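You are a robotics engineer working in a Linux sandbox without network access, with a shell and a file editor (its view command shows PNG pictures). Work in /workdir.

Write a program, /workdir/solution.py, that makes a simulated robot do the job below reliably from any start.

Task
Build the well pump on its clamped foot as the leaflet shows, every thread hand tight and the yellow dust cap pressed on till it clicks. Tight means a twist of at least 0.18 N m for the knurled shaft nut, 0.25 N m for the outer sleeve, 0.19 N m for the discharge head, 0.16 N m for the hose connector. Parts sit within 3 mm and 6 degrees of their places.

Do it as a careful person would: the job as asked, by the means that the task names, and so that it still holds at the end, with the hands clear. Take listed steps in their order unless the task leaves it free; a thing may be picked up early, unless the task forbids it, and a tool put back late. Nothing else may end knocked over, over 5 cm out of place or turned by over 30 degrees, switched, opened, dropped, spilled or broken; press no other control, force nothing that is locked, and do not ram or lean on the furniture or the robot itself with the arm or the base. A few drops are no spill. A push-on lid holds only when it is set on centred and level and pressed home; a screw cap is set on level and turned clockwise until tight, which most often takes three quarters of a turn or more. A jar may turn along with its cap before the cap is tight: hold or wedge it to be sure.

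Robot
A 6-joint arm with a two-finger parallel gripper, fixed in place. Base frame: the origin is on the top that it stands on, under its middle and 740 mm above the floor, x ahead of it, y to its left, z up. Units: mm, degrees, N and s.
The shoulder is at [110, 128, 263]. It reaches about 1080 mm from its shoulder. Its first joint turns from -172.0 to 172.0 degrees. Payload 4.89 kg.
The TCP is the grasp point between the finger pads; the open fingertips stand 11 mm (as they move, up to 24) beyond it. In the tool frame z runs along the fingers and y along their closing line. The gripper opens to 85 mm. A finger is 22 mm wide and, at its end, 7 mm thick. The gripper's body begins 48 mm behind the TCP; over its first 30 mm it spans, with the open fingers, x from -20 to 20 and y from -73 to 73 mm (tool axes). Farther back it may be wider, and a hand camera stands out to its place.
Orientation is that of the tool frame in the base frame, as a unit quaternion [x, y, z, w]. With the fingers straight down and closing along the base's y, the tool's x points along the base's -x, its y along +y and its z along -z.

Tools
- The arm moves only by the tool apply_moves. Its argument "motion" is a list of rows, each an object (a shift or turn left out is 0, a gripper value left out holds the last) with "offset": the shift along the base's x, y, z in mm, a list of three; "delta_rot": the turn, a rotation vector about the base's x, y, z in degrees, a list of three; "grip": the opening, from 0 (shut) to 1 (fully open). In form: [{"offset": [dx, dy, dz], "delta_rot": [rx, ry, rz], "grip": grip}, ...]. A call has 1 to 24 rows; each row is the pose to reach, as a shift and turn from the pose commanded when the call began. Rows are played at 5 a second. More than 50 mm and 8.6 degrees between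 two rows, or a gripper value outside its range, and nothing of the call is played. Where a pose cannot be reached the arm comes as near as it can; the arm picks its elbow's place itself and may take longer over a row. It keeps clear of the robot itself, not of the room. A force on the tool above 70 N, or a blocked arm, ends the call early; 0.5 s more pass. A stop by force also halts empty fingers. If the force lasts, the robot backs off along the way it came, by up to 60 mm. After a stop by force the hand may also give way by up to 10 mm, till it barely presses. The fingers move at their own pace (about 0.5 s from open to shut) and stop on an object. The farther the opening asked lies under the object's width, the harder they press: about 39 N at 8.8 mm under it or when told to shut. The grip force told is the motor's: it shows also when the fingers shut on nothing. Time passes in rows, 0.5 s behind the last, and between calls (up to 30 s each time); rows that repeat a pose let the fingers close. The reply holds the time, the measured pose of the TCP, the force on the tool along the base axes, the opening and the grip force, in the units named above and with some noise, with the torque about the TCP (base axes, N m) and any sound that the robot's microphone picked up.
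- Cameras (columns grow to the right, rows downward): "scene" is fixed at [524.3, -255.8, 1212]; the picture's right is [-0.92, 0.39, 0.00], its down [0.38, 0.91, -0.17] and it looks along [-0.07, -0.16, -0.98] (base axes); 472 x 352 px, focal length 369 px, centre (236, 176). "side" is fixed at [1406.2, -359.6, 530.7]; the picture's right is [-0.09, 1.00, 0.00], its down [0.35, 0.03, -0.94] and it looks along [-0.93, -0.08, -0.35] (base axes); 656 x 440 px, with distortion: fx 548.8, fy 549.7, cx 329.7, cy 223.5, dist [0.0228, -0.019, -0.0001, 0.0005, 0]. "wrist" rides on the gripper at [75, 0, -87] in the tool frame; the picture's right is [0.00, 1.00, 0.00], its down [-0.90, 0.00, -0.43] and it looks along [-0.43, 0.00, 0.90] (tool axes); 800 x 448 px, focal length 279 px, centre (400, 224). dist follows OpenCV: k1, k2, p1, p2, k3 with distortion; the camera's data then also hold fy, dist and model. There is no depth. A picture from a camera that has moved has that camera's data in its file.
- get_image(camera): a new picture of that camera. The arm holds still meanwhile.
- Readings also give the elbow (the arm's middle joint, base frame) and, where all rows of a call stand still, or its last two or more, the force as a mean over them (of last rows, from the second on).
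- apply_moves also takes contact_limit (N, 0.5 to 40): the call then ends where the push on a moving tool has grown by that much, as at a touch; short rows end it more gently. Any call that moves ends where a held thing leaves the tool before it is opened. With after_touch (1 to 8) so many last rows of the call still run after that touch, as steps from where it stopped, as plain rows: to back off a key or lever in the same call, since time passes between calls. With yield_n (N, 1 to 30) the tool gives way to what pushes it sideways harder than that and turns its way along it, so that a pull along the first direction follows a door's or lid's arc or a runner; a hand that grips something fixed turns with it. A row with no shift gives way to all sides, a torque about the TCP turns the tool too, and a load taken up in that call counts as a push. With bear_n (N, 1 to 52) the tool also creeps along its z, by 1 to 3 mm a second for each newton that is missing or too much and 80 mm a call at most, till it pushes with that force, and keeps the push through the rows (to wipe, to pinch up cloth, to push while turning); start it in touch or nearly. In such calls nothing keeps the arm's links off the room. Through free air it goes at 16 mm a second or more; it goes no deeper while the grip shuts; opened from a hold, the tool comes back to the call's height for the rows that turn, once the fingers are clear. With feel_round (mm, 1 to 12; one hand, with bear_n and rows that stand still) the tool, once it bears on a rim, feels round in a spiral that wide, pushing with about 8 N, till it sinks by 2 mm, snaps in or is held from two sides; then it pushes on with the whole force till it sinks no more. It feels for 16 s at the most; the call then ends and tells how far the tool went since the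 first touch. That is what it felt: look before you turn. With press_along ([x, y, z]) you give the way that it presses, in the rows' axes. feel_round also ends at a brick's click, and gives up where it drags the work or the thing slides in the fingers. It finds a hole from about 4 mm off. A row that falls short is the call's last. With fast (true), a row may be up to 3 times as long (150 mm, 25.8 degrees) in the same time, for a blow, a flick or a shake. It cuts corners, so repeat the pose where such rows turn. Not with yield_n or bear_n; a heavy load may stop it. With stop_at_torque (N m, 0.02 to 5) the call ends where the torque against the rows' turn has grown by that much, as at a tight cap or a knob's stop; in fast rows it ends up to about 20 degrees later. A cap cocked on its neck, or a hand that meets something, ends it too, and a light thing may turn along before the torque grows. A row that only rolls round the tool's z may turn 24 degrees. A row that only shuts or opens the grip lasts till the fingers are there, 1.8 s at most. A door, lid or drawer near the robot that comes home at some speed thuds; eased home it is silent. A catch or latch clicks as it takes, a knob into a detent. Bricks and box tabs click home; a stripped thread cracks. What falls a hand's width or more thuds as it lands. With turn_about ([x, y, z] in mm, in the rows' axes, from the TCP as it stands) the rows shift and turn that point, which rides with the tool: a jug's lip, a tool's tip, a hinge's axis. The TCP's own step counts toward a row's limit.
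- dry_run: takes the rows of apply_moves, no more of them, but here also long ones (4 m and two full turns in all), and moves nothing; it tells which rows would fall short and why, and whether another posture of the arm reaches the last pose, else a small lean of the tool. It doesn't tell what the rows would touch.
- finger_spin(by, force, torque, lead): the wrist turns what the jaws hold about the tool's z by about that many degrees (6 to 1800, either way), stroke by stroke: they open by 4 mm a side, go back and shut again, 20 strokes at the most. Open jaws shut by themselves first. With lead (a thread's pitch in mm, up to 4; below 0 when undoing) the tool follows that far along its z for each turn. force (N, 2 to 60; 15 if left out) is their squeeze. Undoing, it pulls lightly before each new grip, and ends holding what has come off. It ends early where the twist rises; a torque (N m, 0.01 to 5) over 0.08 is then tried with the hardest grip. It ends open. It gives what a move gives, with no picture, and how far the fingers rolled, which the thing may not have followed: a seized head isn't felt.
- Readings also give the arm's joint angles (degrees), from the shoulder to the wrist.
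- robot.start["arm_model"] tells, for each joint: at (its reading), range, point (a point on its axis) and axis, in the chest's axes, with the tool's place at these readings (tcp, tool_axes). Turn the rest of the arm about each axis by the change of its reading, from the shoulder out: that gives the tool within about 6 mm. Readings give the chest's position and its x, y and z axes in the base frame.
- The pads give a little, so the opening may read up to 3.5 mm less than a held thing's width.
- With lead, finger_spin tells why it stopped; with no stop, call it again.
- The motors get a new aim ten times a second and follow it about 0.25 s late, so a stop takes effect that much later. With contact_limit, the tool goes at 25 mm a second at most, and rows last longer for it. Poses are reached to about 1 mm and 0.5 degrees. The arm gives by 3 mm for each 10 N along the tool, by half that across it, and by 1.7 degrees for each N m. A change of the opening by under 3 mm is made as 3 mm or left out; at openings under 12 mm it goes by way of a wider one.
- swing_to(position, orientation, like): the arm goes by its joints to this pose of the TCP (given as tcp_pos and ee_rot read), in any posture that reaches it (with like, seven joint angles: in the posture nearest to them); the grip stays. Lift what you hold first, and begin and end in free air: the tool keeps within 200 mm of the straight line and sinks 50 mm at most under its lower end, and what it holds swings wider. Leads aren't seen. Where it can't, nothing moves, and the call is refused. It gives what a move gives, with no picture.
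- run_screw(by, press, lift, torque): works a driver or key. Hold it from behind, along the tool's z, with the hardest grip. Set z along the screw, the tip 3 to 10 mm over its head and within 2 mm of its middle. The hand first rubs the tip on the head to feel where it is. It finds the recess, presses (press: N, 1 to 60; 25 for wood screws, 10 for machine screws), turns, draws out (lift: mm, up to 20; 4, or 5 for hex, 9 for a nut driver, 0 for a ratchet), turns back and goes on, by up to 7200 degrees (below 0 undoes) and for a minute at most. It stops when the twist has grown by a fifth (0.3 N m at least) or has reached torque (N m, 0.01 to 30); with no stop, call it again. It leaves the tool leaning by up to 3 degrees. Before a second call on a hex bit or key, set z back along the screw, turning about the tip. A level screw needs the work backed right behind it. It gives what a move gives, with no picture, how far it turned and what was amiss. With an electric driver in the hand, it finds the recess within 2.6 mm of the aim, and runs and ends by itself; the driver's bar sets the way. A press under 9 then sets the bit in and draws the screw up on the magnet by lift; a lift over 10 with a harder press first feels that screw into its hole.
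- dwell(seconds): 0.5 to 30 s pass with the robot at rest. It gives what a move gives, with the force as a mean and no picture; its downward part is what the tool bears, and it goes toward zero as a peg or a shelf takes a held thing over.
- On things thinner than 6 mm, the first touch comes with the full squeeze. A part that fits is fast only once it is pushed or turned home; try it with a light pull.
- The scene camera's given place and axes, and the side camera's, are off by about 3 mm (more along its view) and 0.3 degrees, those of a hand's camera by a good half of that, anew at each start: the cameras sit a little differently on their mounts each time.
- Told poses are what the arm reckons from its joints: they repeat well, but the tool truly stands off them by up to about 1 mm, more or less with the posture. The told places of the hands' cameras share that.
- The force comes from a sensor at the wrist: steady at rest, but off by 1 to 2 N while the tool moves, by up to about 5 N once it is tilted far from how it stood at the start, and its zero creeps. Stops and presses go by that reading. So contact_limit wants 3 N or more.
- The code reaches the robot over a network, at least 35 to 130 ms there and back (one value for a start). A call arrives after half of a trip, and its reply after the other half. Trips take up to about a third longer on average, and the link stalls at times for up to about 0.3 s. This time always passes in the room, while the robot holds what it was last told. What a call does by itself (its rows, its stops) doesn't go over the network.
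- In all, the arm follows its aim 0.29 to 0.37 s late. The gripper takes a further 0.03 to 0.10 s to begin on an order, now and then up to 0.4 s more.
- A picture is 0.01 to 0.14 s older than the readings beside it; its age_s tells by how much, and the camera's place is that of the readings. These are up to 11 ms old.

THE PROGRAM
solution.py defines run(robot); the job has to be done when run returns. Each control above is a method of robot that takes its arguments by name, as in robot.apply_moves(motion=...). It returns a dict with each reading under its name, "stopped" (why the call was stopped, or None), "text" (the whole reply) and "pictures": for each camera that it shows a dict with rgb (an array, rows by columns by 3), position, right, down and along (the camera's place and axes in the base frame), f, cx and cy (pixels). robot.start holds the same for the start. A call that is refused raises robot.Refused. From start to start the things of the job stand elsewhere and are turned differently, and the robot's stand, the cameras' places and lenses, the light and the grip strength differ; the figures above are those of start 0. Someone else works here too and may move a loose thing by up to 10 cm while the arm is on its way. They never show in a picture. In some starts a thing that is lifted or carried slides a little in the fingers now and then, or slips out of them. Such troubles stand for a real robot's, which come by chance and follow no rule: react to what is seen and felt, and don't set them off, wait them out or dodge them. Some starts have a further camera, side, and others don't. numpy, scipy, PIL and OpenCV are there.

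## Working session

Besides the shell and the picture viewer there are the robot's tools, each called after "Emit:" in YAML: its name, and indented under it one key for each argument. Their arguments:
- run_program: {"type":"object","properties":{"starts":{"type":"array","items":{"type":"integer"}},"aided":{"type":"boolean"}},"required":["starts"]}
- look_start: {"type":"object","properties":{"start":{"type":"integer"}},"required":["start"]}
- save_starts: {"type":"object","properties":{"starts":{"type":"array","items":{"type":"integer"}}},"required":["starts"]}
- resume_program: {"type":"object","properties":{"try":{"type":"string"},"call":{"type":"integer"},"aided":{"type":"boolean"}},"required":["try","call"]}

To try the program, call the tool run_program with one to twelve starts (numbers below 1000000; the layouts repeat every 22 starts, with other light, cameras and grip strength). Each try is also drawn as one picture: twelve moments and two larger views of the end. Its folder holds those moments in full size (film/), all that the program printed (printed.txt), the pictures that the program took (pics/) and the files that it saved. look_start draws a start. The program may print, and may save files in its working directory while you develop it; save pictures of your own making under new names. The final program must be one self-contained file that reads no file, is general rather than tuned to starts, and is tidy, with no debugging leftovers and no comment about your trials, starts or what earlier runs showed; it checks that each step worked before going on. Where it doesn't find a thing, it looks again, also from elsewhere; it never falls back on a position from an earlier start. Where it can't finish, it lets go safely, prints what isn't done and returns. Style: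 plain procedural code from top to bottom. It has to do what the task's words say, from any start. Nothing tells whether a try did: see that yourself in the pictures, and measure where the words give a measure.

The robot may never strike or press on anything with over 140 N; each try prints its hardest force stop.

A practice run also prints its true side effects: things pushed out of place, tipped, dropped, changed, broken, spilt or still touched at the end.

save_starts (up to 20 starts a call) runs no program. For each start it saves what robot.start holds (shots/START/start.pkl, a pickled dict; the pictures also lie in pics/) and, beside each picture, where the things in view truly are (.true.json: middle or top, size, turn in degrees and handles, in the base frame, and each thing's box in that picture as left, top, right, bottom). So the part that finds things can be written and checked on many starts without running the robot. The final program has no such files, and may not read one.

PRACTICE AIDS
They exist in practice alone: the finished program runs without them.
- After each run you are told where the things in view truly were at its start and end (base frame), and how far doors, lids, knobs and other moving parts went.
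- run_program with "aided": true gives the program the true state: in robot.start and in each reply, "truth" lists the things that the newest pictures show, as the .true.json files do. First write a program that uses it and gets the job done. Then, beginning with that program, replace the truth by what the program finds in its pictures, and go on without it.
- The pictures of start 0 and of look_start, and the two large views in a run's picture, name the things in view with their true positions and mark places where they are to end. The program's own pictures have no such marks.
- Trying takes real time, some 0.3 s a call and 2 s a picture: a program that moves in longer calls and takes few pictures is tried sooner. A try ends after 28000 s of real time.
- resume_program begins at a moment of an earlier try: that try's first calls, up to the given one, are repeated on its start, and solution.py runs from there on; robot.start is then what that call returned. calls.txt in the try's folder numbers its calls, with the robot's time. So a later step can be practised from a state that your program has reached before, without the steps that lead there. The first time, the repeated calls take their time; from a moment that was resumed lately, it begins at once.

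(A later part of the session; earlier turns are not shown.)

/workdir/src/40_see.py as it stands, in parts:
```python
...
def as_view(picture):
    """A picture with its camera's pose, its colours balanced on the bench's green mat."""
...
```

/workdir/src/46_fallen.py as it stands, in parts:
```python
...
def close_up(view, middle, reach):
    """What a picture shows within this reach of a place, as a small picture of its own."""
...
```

```bash
cd /workdir && ./pr 046_start175 150 | grep -n "" | awk '/shaft nut/{f=1} f' | grep -v "^[0-9]*:dry" | head -150 | cut -c1-150
```

```text
6:neighbour gone knurled shaft nut 0.66 [ 408.38 -146.15    5.  ]
7:PICK [485.37 -25.44  29.28] 270.0 0.0 8.66
8:  picking hose connector [504.68 -40.82  16.  ]
9:PUT [ 272.49 -315.09    0.  ] 23.84 tilt 89.94
10:   L5 t 114.0 part [-215.8 -204.1   15.8] F [0.1, 0.0, 1.3] g 47.6 38.3 TOUCH 
11:rim [ -0.55  -5.71 -11.  ] 0.9
12:RETRY
13:17 sle 0.93/-1 hea 0.92/-1 bow 0.89/-1 cap 0.89/-1 bow 0.88/-1 imp 0.88/-1 imp 0.88/-1 bow 0.88/-1 imp 0.87/-1 rin 0.84/-1 bow 0.84/-1 pop 0.83/-1 
14:rim [  0.16  -5.85 -11.  ] 0.96
15:neighbour gone valve poppet 0.59 [616.62 -22.43  16.5 ]
16:PICK [ 615.9  -190.64   28.21] 330.0 -25.0 19.96
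17:  picking strainer ring [ 611.32 -187.99    0.  ]
18:  grip [-2.15 -1.71  0.  ] 0.21 57.6 38.9 y -1.31
19:   L6 t 178.4 part [-0.2  0.  22. ] F [0.2, 0.4, 1.1] g 57.6 38.9 TOUCH 
20:== DONE 1 t 181.8
21:rim [-0.76  3.66 -5.25] 1.0
22:PICK [616.   -99.46  26.58] 340.0 -25.0 19.93
23:  picking stage impeller [609.78 -97.2    0.  ]
24:  grip [-1.2  -1.98  0.  ] 0.28 39.6 38.8 y -2.29
25:   L12 t 199.7 part [  1.3  -2.3 138.5] F [0.4, -2.5, 1.9] g 39.6 38.9 TOUCH 
26:   felt round t 207.4 part [  1.1  -3.4 137.5] F [1.0, 0.5, 1.4] g 39.6 38.7 SANK ['went: [-0.2, -1.9, -1.3]']
27:   L12 t 208.5 part [  1.3  -3.6 136.5] F [0.9, 0.4, -1.1] g 39.6 38.7 TOUCH 
28:   felt round t 217.1 part [  1.   -3.4 131.2] F [0.3, 0.2, 0.7] g 39.6 38.9 SANK ['went: [-0.1, -0.2, -5.1]']
29:   pushed t 220.9 part [ 1.1 -3.3 56.5] F [-1.2, 2.0, 8.0] g 39.6 38.9  
30:   L4 t 230.8 [508.0, -99.1, 93.9] F [0.1, 0.6, 2.2] g 19.6 0.1 TOUCH 
31:  top 0.38
32:  pressed -0.02 [-8.2  4.  35.2] 0
33:== DONE 2 t 241.0
34:rim [  3.3   -0.52 -10.  ] 0.94
35:PICK [719.64 -66.    26.51] 340.0 -25.0 19.95
36:  picking diffuser bowl [714.1  -63.99   0.  ]
37:  grip [-2.09 -3.38  0.  ] 1.0 50.4 38.8 y -3.67
38:    t 255.6 part [129.7   8.  154.6] F [0.4, 0.1, 0.0] g 39.2 0.0 the held thing left the tool 
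39:RETRY
40:LOST diffuser bowl
41:15 sle 0.94/-1 hea 0.92/-1 cap 0.89/-1 bow 0.88/-1 bow 0.88/-1 bow 0.87/-1 imp 0.87/-1 imp 0.86/-1 bow 0.85/-1 imp 0.84/-1 pop 0.83/-1 nut 0.81/-1 
42:  fitted [711.92 -70.65  10.02] 0.05
43:  ends [11.36  6.5 ]
44:EXAMINED diffuser bowl [711.92 -70.65  10.  ] tilt 0.0 low 0.0 match 0.74 4
45:rim [  0.76  -2.34 -10.  ] 1.0
46:PICK [718.21 -75.01  26.51] 340.0 -25.0 19.96
47:  picking diffuser bowl [712.67 -73.     0.  ]
48:  grip [-2.76 -3.81  0.  ] 1.0 50.4 38.6 y -3.71
49:   L6 t 326.9 part [ -0.3  -0.6 137.5] F [-1.8, -1.5, -0.1] g 50.4 38.6 TOUCH 
50:   felt round t 339.7 part [-1.3 -1.8 57. ] F [0.1, 0.4, 0.3] g 50.4 38.9  ['went: [-1.5, -1.6, -68.1]']
51:   L6 t 340.9 part [-1.5 -2.4 54. ] F [-0.5, 0.4, 2.1] g 50.4 38.5 TOUCH 
52:== DONE 3 t 344.1
53:rim [-8.7  -5.02 -5.25] 1.0
54:PICK [555.97  58.16  26.58] 350.0 -25.0 19.98
55:  picking stage impeller [549.45  59.31   0.  ]
56:  grip [-1.73 -1.54  0.  ] 0.4 39.6 38.9 y -2.14
57:   L12 t 363.7 part [  0.3   0.1 137.7] F [-0.6, 1.2, 1.8] g 39.6 39.0 TOUCH 
58:   felt round t 369.4 part [  0.2   0.  137.7] F [0.1, 1.0, 1.3] g 39.6 38.8 SANK ['went: [-0.5, -0.2, 0.1]']
59:   L12 t 370.5 part [  0.3   0.  137.6] F [-0.5, 1.2, 1.4] g 39.6 38.4 TOUCH 
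60:   felt round t 376.6 part [  0.3   0.3 137.7] F [0.0, 0.6, 1.3] g 39.6 39.2 SANK ['went: [0.0, 0.5, 0.2]']
61:RETRY
62:PUT [585.19  64.81   0.  ] 26.63 tilt 0.23
63:   L5 t 384.2 part [ 79.2 163.4   3.2] F [0.2, 0.2, 2.1] g 39.6 39.1 TOUCH 
64:rim [ 0.76 -1.31 -5.33] 1.0
65:PICK [592.47  62.34  26.58] 350.0 -25.0 19.96
66:  picking stage impeller [585.95  63.49   0.  ]
67:  grip [-1.93 -1.92  0.  ] 0.43 40.0 38.9 y -2.09
68:   L12 t 405.5 part [ -0.3  -1.6 137.4] F [-0.6, -4.2, -1.0] g 40.0 39.0 TOUCH 
69:   felt round t 410.5 part [ -0.1  -2.5 133.2] F [0.2, 0.4, 1.7] g 40.0 38.4 SANK ['went: [-0.4, -1.3, -5.2]']
70:   pushed t 413.7 part [ 0.1 -2.5 77.9] F [-4.8, 3.0, 21.8] g 39.6 38.5  
71:   L4 t 422.5 [508.1, -99.8, 115.5] F [0.0, 0.7, 2.2] g 19.6 0.1 TOUCH 
72:  top 4.98
73:  pressed -0.12 [-7.4  4.3 36.2] 0
74:== DONE 4 t 438.1
75:  fitted [ 722.89 -187.64   10.01] 0.02
76:  ends [10.78  6.5 ]
77:EXAMINED diffuser bowl [ 722.89 -187.64   10.  ] tilt 0.0 low 0.0 match 0.75 4
78:rim [ -5.83   2.35 -10.  ] 0.99
79:PICK [ 722.17 -188.24   26.51] 330.0 -25.0 19.94
80:  picking diffuser bowl [ 717.07 -185.29    0.  ]
81:  grip [-3.03 -3.4   0.  ] 1.0 50.8 38.8 y -3.56
82:   L6 t 492.0 part [ -0.7  -0.9 123.7] F [-0.7, 0.0, 1.8] g 50.8 38.7 TOUCH 
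83:   felt round t 499.4 part [-2.2 -1.  70.7] F [0.2, 0.4, 1.8] g 50.8 39.2 SANK ['went: [-1.9, -0.1, -53.0]']
84:== DONE 5 t 502.4
85:rim [-1.18 -4.49 -5.25] 1.0
86:PICK [823.04 -48.9   26.58] 350.0 -25.0 19.92
87:  picking stage impeller [816.52 -47.75   0.  ]
88:  grip [-2.05 -2.29  0.  ] 0.43 40.0 38.7 y -2.33
89:   L12 t 524.5 part [ -0.3  -0.6 129.1] F [0.9, -0.1, -0.4] g 40.0 38.8 TOUCH 
90:   pushed t 526.9 part [-0.3 -0.5 93.4] F [-3.2, 2.2, 15.6] g 40.0 38.4  
91:   L4 t 535.1 [507.4, -100.5, 129.5] F [0.2, 0.7, 0.9] g 19.6 0.0 TOUCH 
92:  top 1.98
93:  pressed -0.22 [-6.6  2.4 35.5] 0
94:== DONE 6 t 547.0
95:  fitted [744.02  95.48  10.02] 0.02
96:  ends [10.77  6.5 ]
97:EXAMINED diffuser bowl [744.02  95.48  10.  ] tilt 0.0 low 0.0 match 0.76 4
98:rim [  1.85  -1.58 -10.  ] 1.0
99:PICK [751.77  93.91  26.51] 0.0 -25.0 19.93
100:  picking diffuser bowl [745.87  93.91   0.  ]
101:  grip [-2.53 -3.58  0.  ] 0.39 50.8 38.9 y -3.78
102:   L6 t 589.9 part [ -0.4  -0.7 123.9] F [-0.8, 0.2, 0.8] g 50.8 38.5 TOUCH 
103:   felt round t 596.4 part [-1.3 -1.3 88.3] F [-0.2, 0.8, 1.6] g 50.8 39.1 SANK ['went: [-0.6, -0.7, -35.4]']
104:== DONE 7 t 599.4
105:rim [-0.49  5.64 -5.25] 1.0
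106:PICK [895.32 -53.55  26.58] 310.0 -25.0 19.23
107:  picking stage impeller [891.06 -48.47   0.  ]
108:  grip [-1.09 -2.05  0.  ] 0.38 39.6 39.1 y -1.65
109:   L12 t 621.1 part [ -0.3  -0.2 138.1] F [-0.2, 0.6, 1.4] g 39.6 38.7 TOUCH 
110:   felt round t 626.1 part [ -0.3  -0.1 138.1] F [1.1, 0.6, 1.1] g 39.6 38.4 SANK ['went: [-0.6, -0.2, 0.1]']
111:   L12 t 627.2 part [ -0.2  -0.2 138.1] F [0.7, 1.2, 1.6] g 39.6 39.1 TOUCH 
112:   felt round t 632.5 part [ -0.7  -0.1 138. ] F [0.4, 0.4, 0.9] g 39.6 39.1 SANK ['went: [-0.6, -0.1, 0.0]']
113:RETRY
114:PUT [793.1   -2.09   0.  ] 26.77 tilt 0.23
115:   L5 t 641.4 part [287.8  96.9  -0. ] F [0.6, 0.4, 1.6] g 39.6 39.0 TOUCH 
116:rim [ 2.   -3.18 -5.33] 1.0
117:PICK [801.62  -6.42  26.58] 350.0 -25.0 19.98
118:  picking stage impeller [795.1   -5.27   0.  ]
119:  grip [-1.78 -2.42  0.  ] 0.43 40.0 39.0 y -2.11
120:   L12 t 663.5 part [ -0.2   0.1 137.8] F [1.6, 0.8, 0.5] g 39.6 38.7 TOUCH 
121:   felt round t 672.7 part [  0.7   1.3 135.3] F [1.0, 1.9, 1.2] g 39.6 38.5 SANK ['went: [-0.2, 0.4, -1.7]']
122:   L12 t 673.8 part [  0.7   1.2 135. ] F [0.2, 1.3, 1.1] g 39.6 38.7 TOUCH 
123:   felt round t 679.0 part [  0.3   1.2 134.7] F [1.0, 1.3, 1.1] g 39.6 38.9 SANK ['went: [-0.3, -0.1, -0.4]']
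124:RETRY
125:PUT [793.1   -2.09   0.  ] 26.77 tilt 0.23
126:   L5 t 686.8 part [287.6  97.1   0.7] F [0.7, 0.2, 0.6] g 39.6 38.8 TOUCH 
127:rim [ 1.44 -2.58 -5.33] 1.0
128:PICK [801.06  -5.82  26.58] 350.0 -25.0 19.98
129:  picking stage impeller [794.53  -4.67   0.  ]
130:  grip [-2.26 -1.69  0.  ] 0.47 40.0 38.6 y -2.3
131:   L12 t 708.6 part [  0.6  -1.8 138. ] F [0.5, -1.8, 1.6] g 40.0 38.7 TOUCH 
132:   felt round t 714.1 part [ -0.1  -2.6 133. ] F [0.2, 0.2, 1.5] g 40.0 38.7 SANK ['went: [-0.6, -1.6, -5.2]']
133:   pushed t 716.0 part [  0.1  -2.8 111.1] F [-4.2, 1.8, 19.4] g 40.0 39.5  
134:   L4 t 723.7 [507.5, -99.9, 148.3] F [0.9, 0.1, 1.7] g 20.4 0.2 TOUCH 
135:  top 3.78
136:  pressed -0.42 [-8.6  3.2 37.2] 0
137:== DONE 8 t 739.0
138:  fitted [1001.31  -46.03   10.03] 179.94
139:  ends [ 6.5  10.27]
140:EXAMINED diffuser bowl [1001.31  -46.03   10.  ] tilt 0.0 low -0.0 match 0.8 3
141:rim [ -3.51   4.1  -10.  ] 0.99
142:PICK [995.78 -47.47  26.51] 250.0 -25.0 17.68
143:  picking diffuser bowl [997.8  -41.93   0.  ]
144:  grip [-3.   -2.96  0.  ] 0.92 50.4 38.3 y -2.87
145:   L6 t 779.6 part [ -0.2  -0.2 126.6] F [-0.8, 1.0, 0.8] g 50.8 38.8 TOUCH 
146:   felt round t 785.2 part [ -2.2  -0.5 106.3] F [0.1, 1.2, 1.9] g 50.8 38.7 SANK ['went: [-1.9, -0.9, -20.7]']
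147:== DONE 9 t 788.0
148:rim [ 0.27 -8.97 -6.  ] 0.99
149:PICK [ 601.47 -284.59   25.01] 50.0 -25.0 9.92
150:  picking bearing spider [ 597.68 -289.11    0.  ]
151:  grip [-2.67 -4.11  0.  ] 0.0 50.8 39.0 y -3.92
152:   bad grip t 799.9 [601.6, -284.7, 24.8] F [0.9, -0.6, -0.1] g 50.8 39.0  
153:RETRY
154:8 sle 0.94/-1 hea 0.92/-1 cap 0.89/-1 pop 0.87/-1 nut 0.86/-1 con 0.79/-1 spi 0.77/-1 bus 0.66/-1
155:rim [-5.3  -7.08 -6.  ] 0.99
```

```bash
cd /workdir && for n in 175 174 173 164; do grep -A1 -E "^calib" runs/046_start$n/printed.txt | cut -c1-170; done; ./pr 046_start175 130 | awk '/== DONE 11/{f=1} f' | grep -v "^dry" | grep -E "DONE|RETRY|LOST|EXAM|picking|top|felt|grip|not there|PUT|no route" | head -60
```

```text
calib [505.34 -97.93  -2.18  -2.54   7.02   0.1   -0.1    0.63] res [ 0.1   1.73  0.73 -1.34 -0.83 -0.39]
17 sle 0.93/-1 hea 0.93/-1 cap 0.89/-1 bow 0.89/-1 bow 0.88/-1 bow 0.88/-1 imp 0.87/-1 imp 0.87/-1 nut 0.87/-1 imp 0.86/-1 imp 0.85/-1 bow 0.84/-1 rin 0.84/-1 pop 0.82/-1
calib [ 300.46 -409.73   -1.17    0.6     4.3    -0.03   -0.05   -0.05] res [ 0.02  0.18  0.15 -0.42 -0.13  0.19 -0.08  0.02  0.04 -0.07  0.    0.1 ]
17 nut 1.00/-1 rin 0.99/-1 bus 0.96/-1 imp 0.95/-1 pop 0.95/-1 sle 0.95/-1 bow 0.95/-1 spi 0.94/-1 bow 0.94/-1 imp 0.93/-1 bow 0.92/-1 bow 0.91/-1 imp 0.91/-1 imp 0.89/-1
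calib [ 432.38 -218.73    2.42   -0.29    0.6     0.01    0.1     0.01] res [ 0.   -0.14 -0.1  -0.04 -0.05  0.13 -0.11  0.04  0.3   0.02 -0.03 -0.01]
17 bus 1.00/-1 nut 0.99/-1 rin 0.98/-1 pop 0.96/-1 cap 0.95/-1 hea 0.95/-1 imp 0.95/-1 imp 0.95/-1 bow 0.93/-1 imp 0.93/-1 bow 0.93/-1 bow 0.93/-1 spi 0.93/-1 sle 0.92/-1
calib [ 431.86 -149.39   -1.25    0.77    1.23   -0.03   -0.05   -0.02] res [ 0.13  0.11  0.02 -0.26 -0.05 -0.06 -0.17  0.08 -0.04  0.11  0.1   0.02]
17 bus 1.00/-1 nut 1.00/-1 hea 0.99/-1 spi 0.96/-1 imp 0.96/-1 pop 0.95/-1 imp 0.95/-1 imp 0.95/-1 imp 0.95/-1 cap 0.95/-1 rin 0.95/-1 bow 0.94/-1 bow 0.94/-1 bow 0.91/-1
== DONE 11 t 899.9
  picking knurled shaft nut [ 414.75 -152.48    0.  ]
  grip [-1.46  4.01  0.  ] 0.21 25.6 38.7 y 3.88
RETRY
LOST knurled shaft nut
EXAMINED knurled shaft nut [ 410.53 -152.85    5.  ] tilt 0.0 low 0.0 match 0.55 4
  picking knurled shaft nut [ 412.93 -155.76    0.  ]
  grip [-0.15 -1.03  0.  ] 0.12 26.0 39.1 y -1.19
   bad grip t 975.6 [412.9, -155.6, 25.1] F [0.4, 0.6, 0.6] g 26.0 39.1  
RETRY
EXAMINED knurled shaft nut [ 410.72 -156.13    5.  ] tilt 0.0 low 0.0 match 0.54 4
EXAMINED knurled shaft nut [ 411.23 -156.29    5.  ] tilt 0.0 low 0.0 match 0.74 4
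  picking knurled shaft nut [ 413.87 -159.97    0.  ]
  grip [ 0.88 -0.25  0.  ] 0.21 25.6 38.7 y -0.33
  top 1.1
== DONE 12 t 1275.2
RETRY
RETRY
  picking outer sleeve [ 402.96 -287.35   29.5 ]
PUT [ 758.16 -151.02    0.  ] 23.61 tilt 0.06
  picking outer sleeve [ 753.86 -153.83    0.  ]
  grip [ 1.11 -0.68  0.  ] 0.11 58.0 38.7 y -1.12
   bad grip t 1383.1 [754.5, -153.4, 115.3] F [1.2, 1.6, 0.8] g 58.0 38.7  
RETRY
not there outer sleeve False 0.51
RETRY
no route [ 182.23 -320.64  353.4 ] [  48.6  -126.09  353.27]
not there outer sleeve False 0.53
RETRY
no route [ 182.23 -320.52  353.44] [  48.6  -126.09  353.27]
not there outer sleeve False 0.52
RETRY
no route [ 182.11 -320.64  353.28] [  48.6  -126.09  353.27]
not there outer sleeve False 0.5
RETRY
no route [ 182.19 -320.88  353.24] [  48.6  -126.09  353.27]
not there outer sleeve False 0.52
RETRY
no route [ 181.99 -320.68  353.16] [  48.6  -126.09  353.27]
not there outer sleeve False 0.53
RETRY
no route [ 182.07 -320.6   353.2 ] [  48.6  -126.09  353.27]
not there outer sleeve False 0.52
RETRY
no route [ 182.31 -320.68  353.44] [  48.6  -126.09  353.27]
Stopped: the outer sleeve couldn't be fitted. Not fitted: outer sleeve, discharge head, valve poppet, hose connector, dust cap
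```

```bash
cd /workdir && ./pr 046_start174 170 | awk '/== DONE 11/{f=1} f' | grep -v "^dry" | grep -vE "^candidate|^  fitted|^no route" | head -70
```

```text
== DONE 11 t 528.0
rim [ 0.94  0.11 -5.  ] 0.89
PICK [360.51 -84.31  25.2 ] 320.0 0.0 19.97
  picking knurled shaft nut [360.51 -84.31   0.  ]
  grip [-1.03 -0.45  0.  ] 0.75 26.0 40.6 y -0.29
    t 544.3 part [ 32.3  50.8 196.4] F [-0.3, -0.1, 0.7] g 14.4 0.1 the held thing left the tool ['heard: thud']
RETRY
LOST knurled shaft nut
6 nut 0.99/-1 pop 0.95/-1 sle 0.95/-1 hea 0.87/-1 cap 0.87/-1 con 0.85/-1
EXAMINED knurled shaft nut [ 337.7  -256.62    5.  ] tilt 0.0 low 0.0 match 0.88 4
rim [-0.28 -0.63 -5.  ] 0.92
PICK [ 337.43 -257.25   25.2 ] 300.0 0.0 19.91
  picking knurled shaft nut [ 337.43 -257.25    0.  ]
  grip [-1.16 -0.36  0.  ] 0.92 26.0 40.7 y -0.33
   spin t 636.8 [301.0, -410.8, 178.1] F [-0.1, -0.6, 0.5] g 0.0 32.7 the force on the tool passed its limit at 70 N (the readings are from after the stop) ['fingers roll
  twist [ 0.03  0.03  0.03  0.05  0.04  0.03  0.04  0.02  0.02  0.02  0.03  0.03  0.04  0.04  0.02  0.04  0.02  0.02  0.03  0.04  0.03  0.04  0.03  0.04  0.03  0.03  0.04
  0.03  0.05  0.04  0.04  0.03  0.01  0.02] 0.03 -0.03 12.0
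   L4 t 691.1 [300.4, -410.2, 176.3] F [0.0, -0.7, 2.2] g 12.0 0.0 TOUCH 
  top 0.6
   spin t 724.6 [300.8, -409.4, 167.8] F [0.2, -0.5, 0.3] g 38.8 0.0  ['fingers rolled: 360.0']
   spin t 754.5 [300.4, -409.4, 167.3] F [-0.1, -0.6, 0.9] g 38.8 0.0  ['fingers rolled: 360.0']
  twist [ 0.01  0.    0.01 -0.01  0.01  0.01  0.01  0.02  0.01  0.02  0.02  0.01  0.02  0.01  0.01  0.01  0.    0.    0.02  0.03  0.02  0.01  0.02  0.03  0.02  0.03  0.02
  0.02  0.01  0.02  0.02  0.04  0.03  0.03] 0.02 -0.02 26.0
   L4 t 806.8 [300.4, -410.3, 176.2] F [-0.1, -0.3, 2.3] g 11.6 0.0 TOUCH 
  top 0.5
   spin t 840.4 [300.9, -409.1, 167.4] F [-0.5, -0.4, 0.7] g 38.8 0.1  ['fingers rolled: 360.0']
   spin t 869.8 [300.9, -409.4, 167.3] F [-0.3, -0.6, 0.8] g 38.8 0.0  ['fingers rolled: 360.0']
  twist [ 0.01 -0.01  0.01 -0.    0.01  0.01  0.01  0.01 -0.    0.01  0.01 -0.    0.01 -0.   -0.    0.01 -0.    0.01 -0.    0.01  0.01  0.01  0.01  0.01  0.02  0.01  0.01
  0.02  0.02  0.01  0.02  0.04  0.02  0.02] 0.01 -0.01 26.0
   L4 t 922.2 [300.8, -410.0, 176.2] F [-0.4, -0.3, 2.1] g 11.6 0.2 TOUCH 
  top 0.5
   spin t 936.2 [300.2, -408.3, 172.7] F [-0.5, -0.7, 0.0] g 26.0 41.2 it has come off its thread and is still held ['fingers rolled: -150.0']
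RETRY
PUT [458.79  12.31   0.  ] 26.81 tilt 0.11
   L5 t 949.0 part [158.1 422.5   0.2] F [0.1, -0.5, 1.4] g 26.0 41.1 TOUCH 
rim [-0.89 -0.54 -5.03] 0.9
PICK [457.9   11.77  25.2 ] 340.0 0.0 19.95
  picking knurled shaft nut [457.9   11.77   0.  ]
  grip [-1.17 -0.44  0.  ] 0.85 26.0 40.9 y -1.0
   L6 t 971.6 part [ -0.6   0.1 151.6] F [-1.0, 0.7, -0.4] g 26.0 40.9 TOUCH 
   spin t 976.4 [301.4, -410.0, 177.8] F [0.2, -0.1, 0.8] g 0.0 33.6 the jaws are shut, and hold nothing ['fingers rolled: 0.0']
  twist [-0.01 -0.01 -0.01 -0.01 -0.01 -0.01 -0.01  0.01  0.01 -0.01 -0.01 -0.01 -0.03 -0.03 -0.01 -0.01 -0.01 -0.01 -0.01  0.01 -0.01 -0.01 -0.01 -0.01 -0.01 -0.01 -0.01
 -0.01 -0.01 -0.01 -0.01 -0.01 -0.03 -0.01] -0.01 0.01 12.0
   L4 t 1031.4 [300.6, -410.3, 176.2] F [-0.1, -0.4, 2.2] g 12.0 0.1 TOUCH 
  top 0.5
   spin t 1065.2 [300.9, -408.8, 167.6] F [-0.1, -0.5, 0.8] g 38.8 0.0  ['fingers rolled: 360.0']
   spin t 1094.7 [300.0, -408.9, 167.3] F [-0.3, -0.5, 0.4] g 38.8 0.0  ['fingers rolled: 360.0']
  twist [ 0.01  0.01  0.02  0.01  0.01  0.01  0.01  0.01  0.02  0.01  0.01  0.03  0.01  0.01  0.01  0.01 -0.    0.01  0.01  0.01  0.01  0.01  0.02  0.02  0.02  0.01  0.02
  0.03  0.02  0.02  0.01  0.01  0.02 -0.  ] 0.01 -0.01 26.0
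   L4 t 1147.5 [300.9, -410.1, 176.1] F [-0.5, 0.1, 2.1] g 12.0 0.1 TOUCH 
  top 0.4
   spin t 1181.3 [300.6, -409.4, 167.3] F [-0.5, -0.3, 1.0] g 38.8 0.0  ['fingers rolled: 360.0']
   spin t 1210.8 [300.8, -409.2, 167.0] F [0.0, -0.4, 0.5] g 38.8 0.1  ['fingers rolled: 360.0']
  twist [ 0.   -0.01 -0.01 -0.01 -0.01 -0.01  0.   -0.01 -0.03 -0.01 -0.01 -0.01 -0.02  0.   -0.01 -0.01  0.   -0.02  0.   -0.01 -0.01 -0.02 -0.01  0.02 -0.02 -0.02 -0.02
 -0.01  0.    0.   -0.02  0.   -0.01  0.  ] -0.01 0.01 26.0
   L4 t 1263.3 [300.3, -410.1, 176.4] F [-0.2, -0.5, 1.8] g 11.6 0.0 TOUCH 
  top 0.7
   spin t 1277.2 [301.3, -408.0, 173.3] F [-0.5, -0.4, 0.0] g 26.0 41.1 it has come off its thread and is still held ['fingers rolled: -160.0']
RETRY
PUT [458.79  12.31   0.  ] 26.82 tilt 0.23
   L5 t 1290.0 part [158.2 422.4   1.7] F [0.2, -0.2, 0.6] g 26.0 40.6 TOUCH 
rim [-0.62  0.32 -5.05] 0.86
PICK [458.17  12.63  25.2 ] 340.0 0.0 19.95
  picking knurled shaft nut [458.17  12.63   0.  ]
  grip [-1.06 -0.7   0.  ] 0.85 26.0 40.7 y -0.54
    t 1307.3 part [169.9 330.  108.6] F [0.2, 0.8, 0.9] g 14.0 0.0 the held thing left the tool ['heard: thud']
RETRY
LOST knurled shaft nut
6 nut 0.98/-1 pop 0.95/-1 sle 0.95/-1 hea 0.88/-1 cap 0.87/-1 con 0.85/-1
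6 hea 1.00/-1 sle 1.00/-1 nut 1.00/-1 pop 0.96/-1 cap 0.95/-1 con 0.85/-1
```

View /workdir/runs/046_start174/film.png

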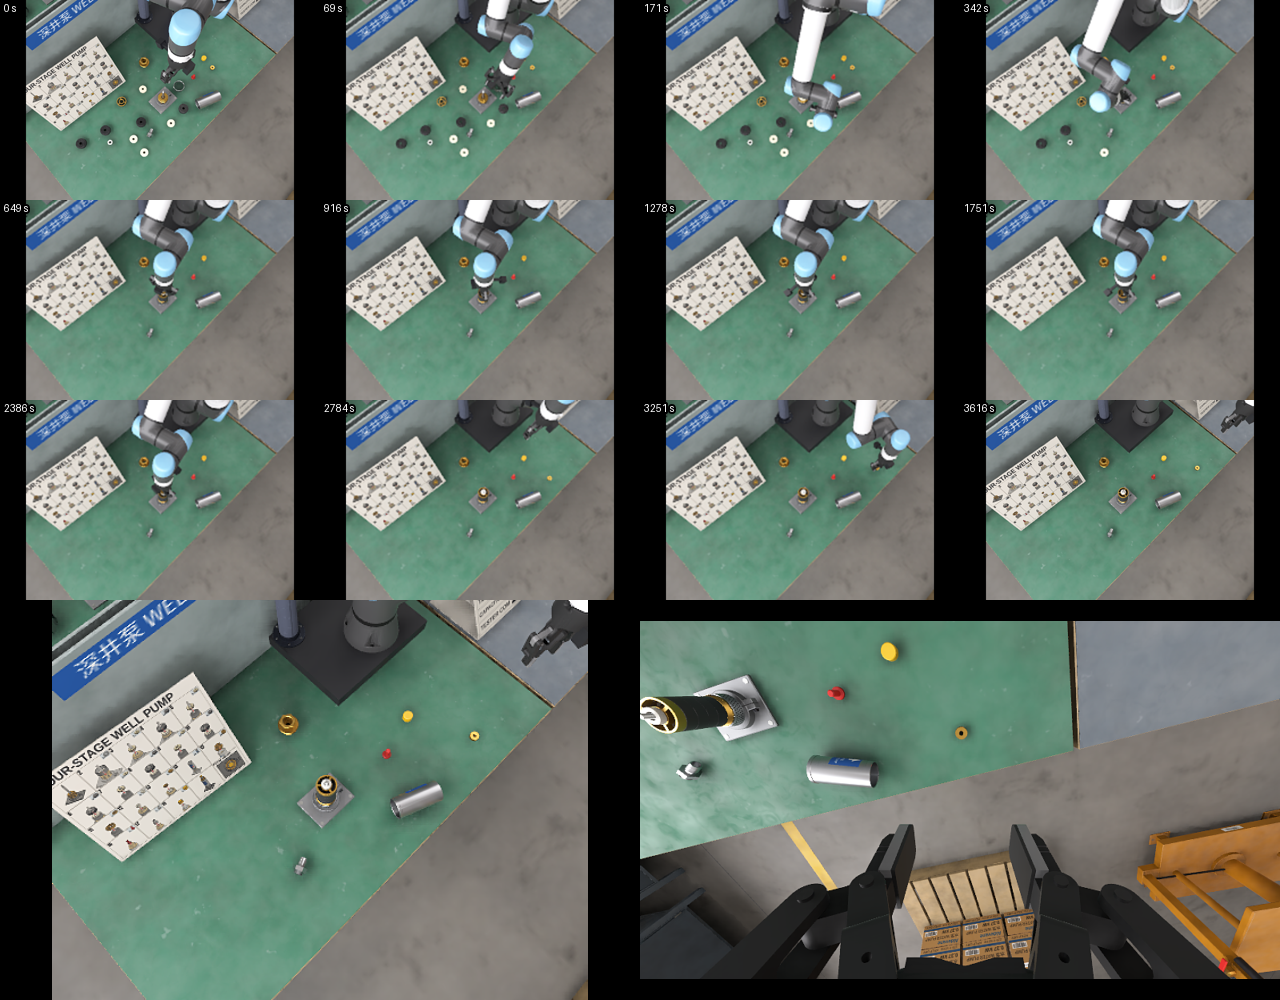

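```bash
cd /workdir && grep -H -A3 "EXAMINED knurled" runs/0*/printed.txt | grep -E "truth" | cut -c1-120 | head -30; cat ex/dbg.py | head -60; ls ex; grep -n "" runs/046_start174/calls.txt | awk '$2>560 && $2<640' | grep -E "get_image|spin" | tail -8
```

```text
runs/036_start12/printed.txt-   truth [137.0, -486.0, 5.0] 0
runs/036_start20/printed.txt-   truth [377.0, -227.0, 5.0] 0
runs/045_start13/printed.txt-   truth [150.0, -355.0, 5.0] 0
runs/045_start4/printed.txt-   truth [413.0, -384.0, 5.0] 0
runs/045_start6/printed.txt-   truth [360.0, -170.0, 5.0] 0
runs/045_start8/printed.txt-   truth [544.0, -39.0, 5.0] 0
np.set_printoptions(precision=2,suppress=True,linewidth=200)
VERB=[0]
def log(*a): print(*[round(float(x),2) if isinstance(x,(float,np.floating)) else x for x in a])
def short(s): 
    import re
    return re.sub(r'stopped in row \d+: |; the commanded pose.*','',s or '').replace('the force on the tool changed by as much as was asked','TOUCH')
def brief(cell,tag=''):
    r=cell.reply
    ex=[l for l in r['text'].split('\n') if l.split(':')[0] not in ('t','tcp_pos','ee_rot','contact_force','ft_torque','finger_gap','finger_force','joint angles','elbow','chest position','chest axes',"joints allow a turn about the tool's z of") and not l.startswith('stopped in')]
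    h=getattr(cell,'held',None)
    b='' if h is None or cell.foot is None else 'part %s'%(compose(cell.tool,h.in_hand)[0]-cell.foot[0]).round(1)
    print('  ',tag,'t',r['t'],b or r['tcp_pos'],'F',r['contact_force'],'g',r['finger_gap'],r['finger_force'],short(r['stopped']),[e for e in ex if not e.startswith(('mean f','stops so','strokes','stopped: '))] or '')
def log_move(cell,options):
    if VERB[0] or cell.reply['stopped'] or 'out of reach' in cell.reply['text'] or 'sound' in cell.reply['text'] or 'heard' in cell.reply['text']: brief(cell,str(options) if options else '')
def versus(cell):
    T=cell.robot.start.get('truth',[])
    out=[]
    for p in cell.parts:
        C=[np.array(t['centre'][:2]) for t in T if t['name']==p.kind.name]
        d=min([np.linalg.norm(c-middle_of(p)[:2]) for c in C],default=-1)
        out.append('%s %.2f/%.0f'%(p.kind.name.split()[-1][:3],p.score,d))
    log(len(out),*out)
def tru(cell,name):
    for t in getattr(cell,'truth',[]):
        if t['name']==name and np.linalg.norm((t['centre']-cell.foot[0])[:2])<30: log('   truth',t['centre'],t['foot_top_z'],t['yaw'],t['tilt'])
def true_in_hand(cell,part,view,tag):
    import pickle
    T=[t for t in getattr(cell,'truth',[]) if t['name']==part.kind.name]
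    pickle.dump(dict(tag=tag,name=part.kind.name,tool=cell.tool,told=view.told,camera=view.camera,pose=part.pose,in_hand=getattr(part,'in_hand',None),truth=T,t=cell.reply['t'],gap=cell.gap),open('inhand.pkl','ab'))
    if T:
        t=min(T,key=lambda t:np.linalg.norm(t['centre']-cell.tool[0]))
        log('   true',(t['centre']-cell.tool[0])@cell.tool[1],'tilt',t['tilt'],'yaw',t['yaw'],'off axis',(t['centre']-cell.foot[0])[:2] if np.linalg.norm((t['centre']-cell.foot[0])[:2])<20 else '')
def save_state(cell):
    import pickle
    d={k:v for k,v in vars(cell).items() if k not in('robot','steps','reply','views')}
    d['left']=len(cell.steps)
    pickle.dump(d,open('state%02d.pkl'%(17-len(cell.steps)),'wb'))
    log('== DONE',17-len(cell.steps),'t',cell.reply['t'])
def load_state(robot,path):
    import pickle
    d=pickle.load(open(path,'rb')); cell=SimpleNamespace(**d,robot=robot,steps=STEPS[17-d['left']:])
    for p in cell.parts: p.kind=[k for k in KINDS if k.name==p.kind.name][0]
    cell.clicks=0; note(cell,robot.start)
    return cell
def record_look(cell,part,views):
    import pickle
    pickle.dump(dict(tag='ex',name=part.kind.name,truth=None,middle=middle_of(part),top=None,views=[SimpleNamespace(**{k:(v.astype(np.float16) if k=='rgb' else v) for k,v in vars(w).items() if k!='tints'}) for w in views],pose=part.pose,others=[(o.kind.name,o.pose) for o in cell.parts if o is not part],foot=cell.foot,scenery=cell.scenery,pump=cell.pump),open('looks.pkl','ab'))
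def tru_near(cell,part):
    for t in getattr(cell,'truth',[]):
        if t['name']==part.kind.name and np.linalg.norm((t['centre']-middle_of(part))[:2])<30: log('   truth',t['centre'],t['tilt'])
base.py
dbg.py
drop.py
drop2.py
drop3.py
drop4.py
drop5.py
dry.py
e2.py
flip.py
look.py
plain.py
res.py
run1.py
stack.py
vis.py
354:354 573.5 s get_image
357:357 585.4 s get_image
360:360 590.1 s get_image
363:363 595.5 s get_image
367:367 608.4 s get_image
371:371 619.6 s get_image
376:376 626.9 s get_image
383:383 636.8 s finger_spin
```

```bash
cd /workdir && cat ex/res.py ex/flip.py | head -50; sed -n '322,384p' runs/046_start174/calls.txt | cut -c1-60 | tr '\n' ';'; cat > tmp/nut174.py <<'E'
import sys,glob,json,numpy as np,cv2
exec(''.join(l for f in sorted(glob.glob('src/*.py')) for l in open(f) if '#DBG' not in l))
def load(p):
    d=json.load(open(p[:-4]+'.json')); d['rgb']=cv2.imread(p)[...,::-1]; return as_view(d)
ims=[]
for xy in ((360.5,-84.3),(337.4,-257.2)):
    row=[]
    for p in sorted(glob.glob('runs/046_start174/pics/*_wrist.png'),key=lambda p:int(p.split('/')[-1].split('_')[0])):
        n=int(p.split('/')[-1].split('_')[0])
        pos=np.array(json.load(open(p[:-4]+'.json'))['position'])
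        if n>300 and np.hypot(*(pos[:2]-xy))<160 and pos[2]<260 and len(row)<5 and (xy[1]>-100 or len(ims)==1 and n>first+8):
            v=load(p); v.open=np.ones(v.rgb.shape[:2],bool)
            c=close_up(v,np.array([*xy,5.]),24); row.append(cv2.resize(np.clip(c.rgb*1.2,0,255).astype(np.uint8),(250,250),interpolation=cv2.INTER_CUBIC)); print(n,pos)
            if len(ims)==0 and len(row)==1: first=n
    row+=[np.zeros_like(row[0])]*(5-len(row)); ims.append(np.hstack(row))
cv2.imwrite('tmp/v.png',np.vstack(ims)[...,::-1])
E
python3 tmp/nut174.py
```

```text
def remake(robot,names=('outer sleeve','discharge head','valve poppet','hose connector')):
    T=[{'name':'valve poppet','centre':[127,-344,17],'yaw':-20,'tilt':0},{'name':'outer sleeve','centre':[304,-254,30],'yaw':158,'tilt':90},{'name':'discharge head','centre':[187,-392,18],'yaw':-48,'tilt':0},{'name':'hose connector','centre':[216,-314,16],'yaw':-44,'tilt':90}]
    cell=make(robot,[t for t in T if t['name'] in names] or T[:1]); cell.pump=[(36,0,22),(29,0,44),(26,0,134),(13,0,152)]
    return cell
def spin(cell,**k):
    note(cell,cell.robot.finger_spin(**k)); cell.aim=cell.tool; brief(cell,'spin %s'%k)
def truths(cell,names):
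    r=cell.robot.get_image(camera='wrist')
    for t in r.get('truth',[]):
        if any(n in t['name'] for n in names): print('   truth',{k:v for k,v in t.items() if k not in('box',)})
def twist_test(cell,name,steps,d=3):
    set_gap(cell,0); play(cell,[cell.aim]*2); R0=cell.tool[1]
    for k in range(steps):
        VERB[0]=0
        play(cell,[(cell.aim[0],turn(-UP*d)@cell.aim[1])]*3)
        y=[t['yaw'] for t in cell.robot.get_image(camera='wrist').get('truth',[]) if name in t['name']] if k%3==2 else ''
        brief(cell,'turn %.1f %s'%(turn_between(R0,cell.tool[1])[2],y))
def stand_up(cell,part,xy,leans=(-45,-30,-15)):
    t=bearing(part.pose[1][:,2])
    o=grasp_options(cell,part,leans,[t])[0]; log("PICK",o.yaw,o.lean,o.score)
    assert travel(cell,o.above,o.gap); glide(cell,o.above); shot(cell); brief(cell,'above')
    glide(cell,shifted(o.pose,(o.above[0]-o.pose[0])*.5)); feel_toward(cell,o.pose,6); shot(cell)
    set_gap(cell,0); play(cell,[cell.aim]*2); shot(cell); brief(cell,'gripped')
    part.in_hand=compose(inverse(cell.tool),part.pose); cell.held=part; part.gap=o.gap
    glide(cell,shifted(o.pose,UP*45),step=20); play(cell,[cell.aim]*3); brief(cell,'lifted'); shot(cell); truths(cell,[part.kind.name])
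    at=np.array([*xy,0.])
    s=best_spin(cell,part,(0,40),range(0,360,15),at); goal=lambda z:tool_for(part,(at+UP*z,turn(UP*s)))
    assert travel(cell,goal(30)); glide(cell,goal(12)); brief(cell,'upright'); shot(cell); truths(cell,[part.kind.name])
    feel_toward(cell,goal(-5),5); part.pose=compose(cell.tool,part.in_hand); log('set',part.pose[0])
    part.pose=(part.pose[0]*[1,1,0],turn(UP*s)); set_gap(cell,part.gap); cell.held=None; shot(cell);truths(cell,[part.kind.name]); glide(cell,shifted(cell.aim,-cell.aim[1][:,2]*60)); shot(cell)
def relay(cell,part,xy,t2):
    t=bearing(part.pose[1][:,2])
    o=grasp_options(cell,part,[0],[t,t+180])[0]; log("PICK",o.yaw,o.lean,o.score)
    assert travel(cell,o.above,o.gap); glide(cell,o.above); shot(cell); play(cell,[cell.aim]*3); brief(cell,'above')
    glide(cell,shifted(o.pose,(o.above[0]-o.pose[0])*.5)); feel_toward(cell,o.pose,6); shot(cell)
    set_gap(cell,0); play(cell,[cell.aim]*2); shot(cell); brief(cell,'gripped')
    part.in_hand=compose(inverse(cell.tool),part.pose); cell.held=part; part.gap=o.gap
    glide(cell,shifted(o.pose,UP*45),step=20); play(cell,[cell.aim]*3); brief(cell,'lifted')
    a=heading(t2); pose=(np.array([*xy,part.pose[0][2]])-a*part.kind.height/2,frame_along(a))
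    goal=lambda z:tool_for(part,shifted(pose,UP*z))
    assert travel(cell,goal(30)); glide(cell,goal(8)); feel_toward(cell,goal(-5),4); part.pose=pose
    set_gap(cell,part.gap); cell.held=None; glide(cell,goal(50)); shot(cell); truths(cell,[part.kind.name])

def from_truth(cell,part,near):
    T=[t for t in cell.truth if t['name']==part.kind.name]
    return min(T,key=lambda t:np.linalg.norm(t['centre']-near)) if T else None
def record(cell,part,tag):
    import pickle
    m=middle_of(part)
    top=look_from(cell,m*[1,1,0]+UP*255,range(0,360,15),(-25,-10))
322 526.8 s apply_moves;323 528.0 s apply_moves;324 531.4 s apply_moves;325 532.5 s apply_moves;326 532.6 s get_image;327 535.2 s apply_moves;328 537.7 s apply_moves;329 539.0 s apply_moves;330 540.1 s apply_moves;331 540.2 s get_image;332 541.5 s apply_moves;333 544.3 s apply_moves;334 545.6 s apply_moves;335 547.1 s apply_moves;336 549.6 s apply_moves;337 550.7 s apply_moves;338 550.8 s get_image;339 553.0 s apply_moves;340 554.0 s apply_moves;341 554.1 s get_image;342 556.9 s apply_moves;343 557.9 s apply_moves;344 558.0 s get_image;345 560.0 s apply_moves;346 561.1 s apply_moves;347 561.2 s get_image;348 564.2 s apply_moves;349 565.2 s apply_moves;350 565.3 s get_image;351 570.2 s apply_moves;352 572.4 s apply_moves;353 573.5 s apply_moves;354 573.5 s get_image;355 584.2 s apply_moves;356 585.3 s apply_moves;357 585.4 s get_image;358 588.9 s apply_moves;359 590.0 s apply_moves;360 590.1 s get_image;361 594.3 s apply_moves;362 595.4 s apply_moves;363 595.5 s get_image;364 603.2 s apply_moves;365 607.2 s apply_moves;366 608.3 s apply_moves;367 608.4 s get_image;368 615.9 s apply_moves;369 618.4 s apply_moves;370 619.5 s apply_moves;371 619.6 s get_image;372 622.0 s apply_moves;373 624.4 s apply_moves;374 625.7 s apply_moves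;375 626.8 s apply_moves;376 626.9 s get_image;377 628.2 s apply_moves;378 630.8 s apply_moves;379 631.9 s apply_moves;380 633.4 s apply_moves;381 634.7 s apply_moves;382 635.8 s apply_moves;383 636.8 s finger_spin;384 637.8 s apply_moves;369 [360.4 -85.  244.2]
374 [303.8 -36.  110.6]
408 [ 264.6 -127.1  227.7]
422 [ 300.4 -192.8  110.7]
626 [459.4  12.1 244.8]
402 [ 337.1 -254.7  247.9]
405 [ 485.3 -256.   227.5]
408 [ 264.6 -127.1  227.7]
412 [ 262.6 -383.1  227.4]
417 [ 338.  -257.   245.1]
```

View /workdir/tmp/v.png

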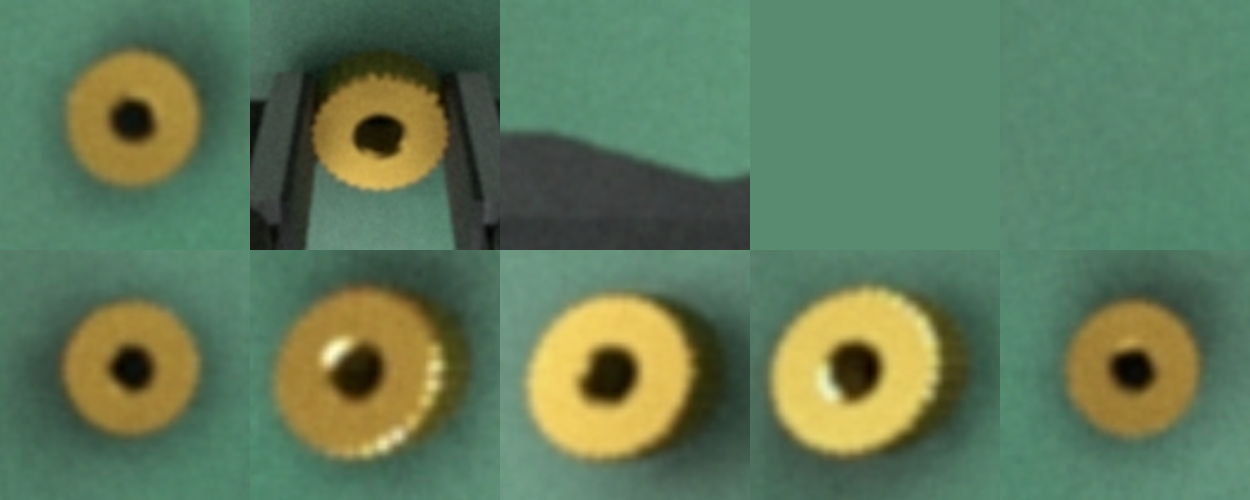

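```bash
cd /workdir && cat > solution.py <<'E'
def run(robot):
    for t in robot.get_image(camera='wrist').get('truth',[]):
        if 'nut' in t['name'] or 'bush' in t['name'] or 'spider' in t['name']: print(t)
E
```

```text
(no output)
```

Emit:
resume_program:
  try: "046_start174"
  call: 371
  aided: true

```text
start 174: the program ran to its end; ended at 620 s after 1 calls; force stops 0; side effects: none; picture: runs/047_start174/film.png
truly, at the start (base frame, mm): strainer ring middle [308.0, -297.0, 11.0], turned 27.0 degrees; stage impeller middle [342.0, -661.0, 5.0], turned -86.0 degrees; diffuser bowl middle [410.0, -368.0, 10.0], turned -167.0 degrees; stage impeller middle [418.0, -469.0, 5.0], turned -121.0 degrees; diffuser bowl middle [210.0, -733.0, 10.0], turned 109.0 degrees; stage impeller middle [182.0, -445.0, 5.0], turned 105.0 degrees; diffuser bowl middle [175.0, -863.0, 10.0], turned -132.0 degrees; stage impeller middle [428.0, -668.0, 5.0], turned 44.0 degrees; diffuser bowl middle [307.0, -575.0, 10.0], turned 7.0 degrees; bearing spider middle [153.0, -573.0, 6.0], turned -179.0 degrees; shaft bush middle [273.0, -756.0, 9.0], turned -22.0 degrees; valve poppet middle [325.0, -200.0, 16.0], turned -129.0 degrees; knurled shaft nut middle [360.0, -84.0, 5.0], turned -139.0 degrees; outer sleeve middle [469.0, -247.0, 29.0], turned 69.0 degrees; discharge head middle [73.0, -333.0, 17.0], turned -124.0 degrees; hose connector middle [381.0, -580.0, 16.0], turned -158.0 degrees
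truly, at the end (base frame, mm):
```

```bash
cd /workdir && cat runs/047_start174/printed.txt | cut -c1-400; ./mkfinal; ls runs/047_start174 runs/047_start174/pics
```

```text
undefined set()
unused top ['run'] []
 unused in viewpoints {'score'}
 unused in bulk_of {'low', 'high'}
lines 1808 longest 128
runs/047_start174:
calls.txt
film
film.png
pics
printed.txt
solution.py

runs/047_start174/pics:
418_wrist.json
418_wrist.png
419_wrist.json
419_wrist.png
```

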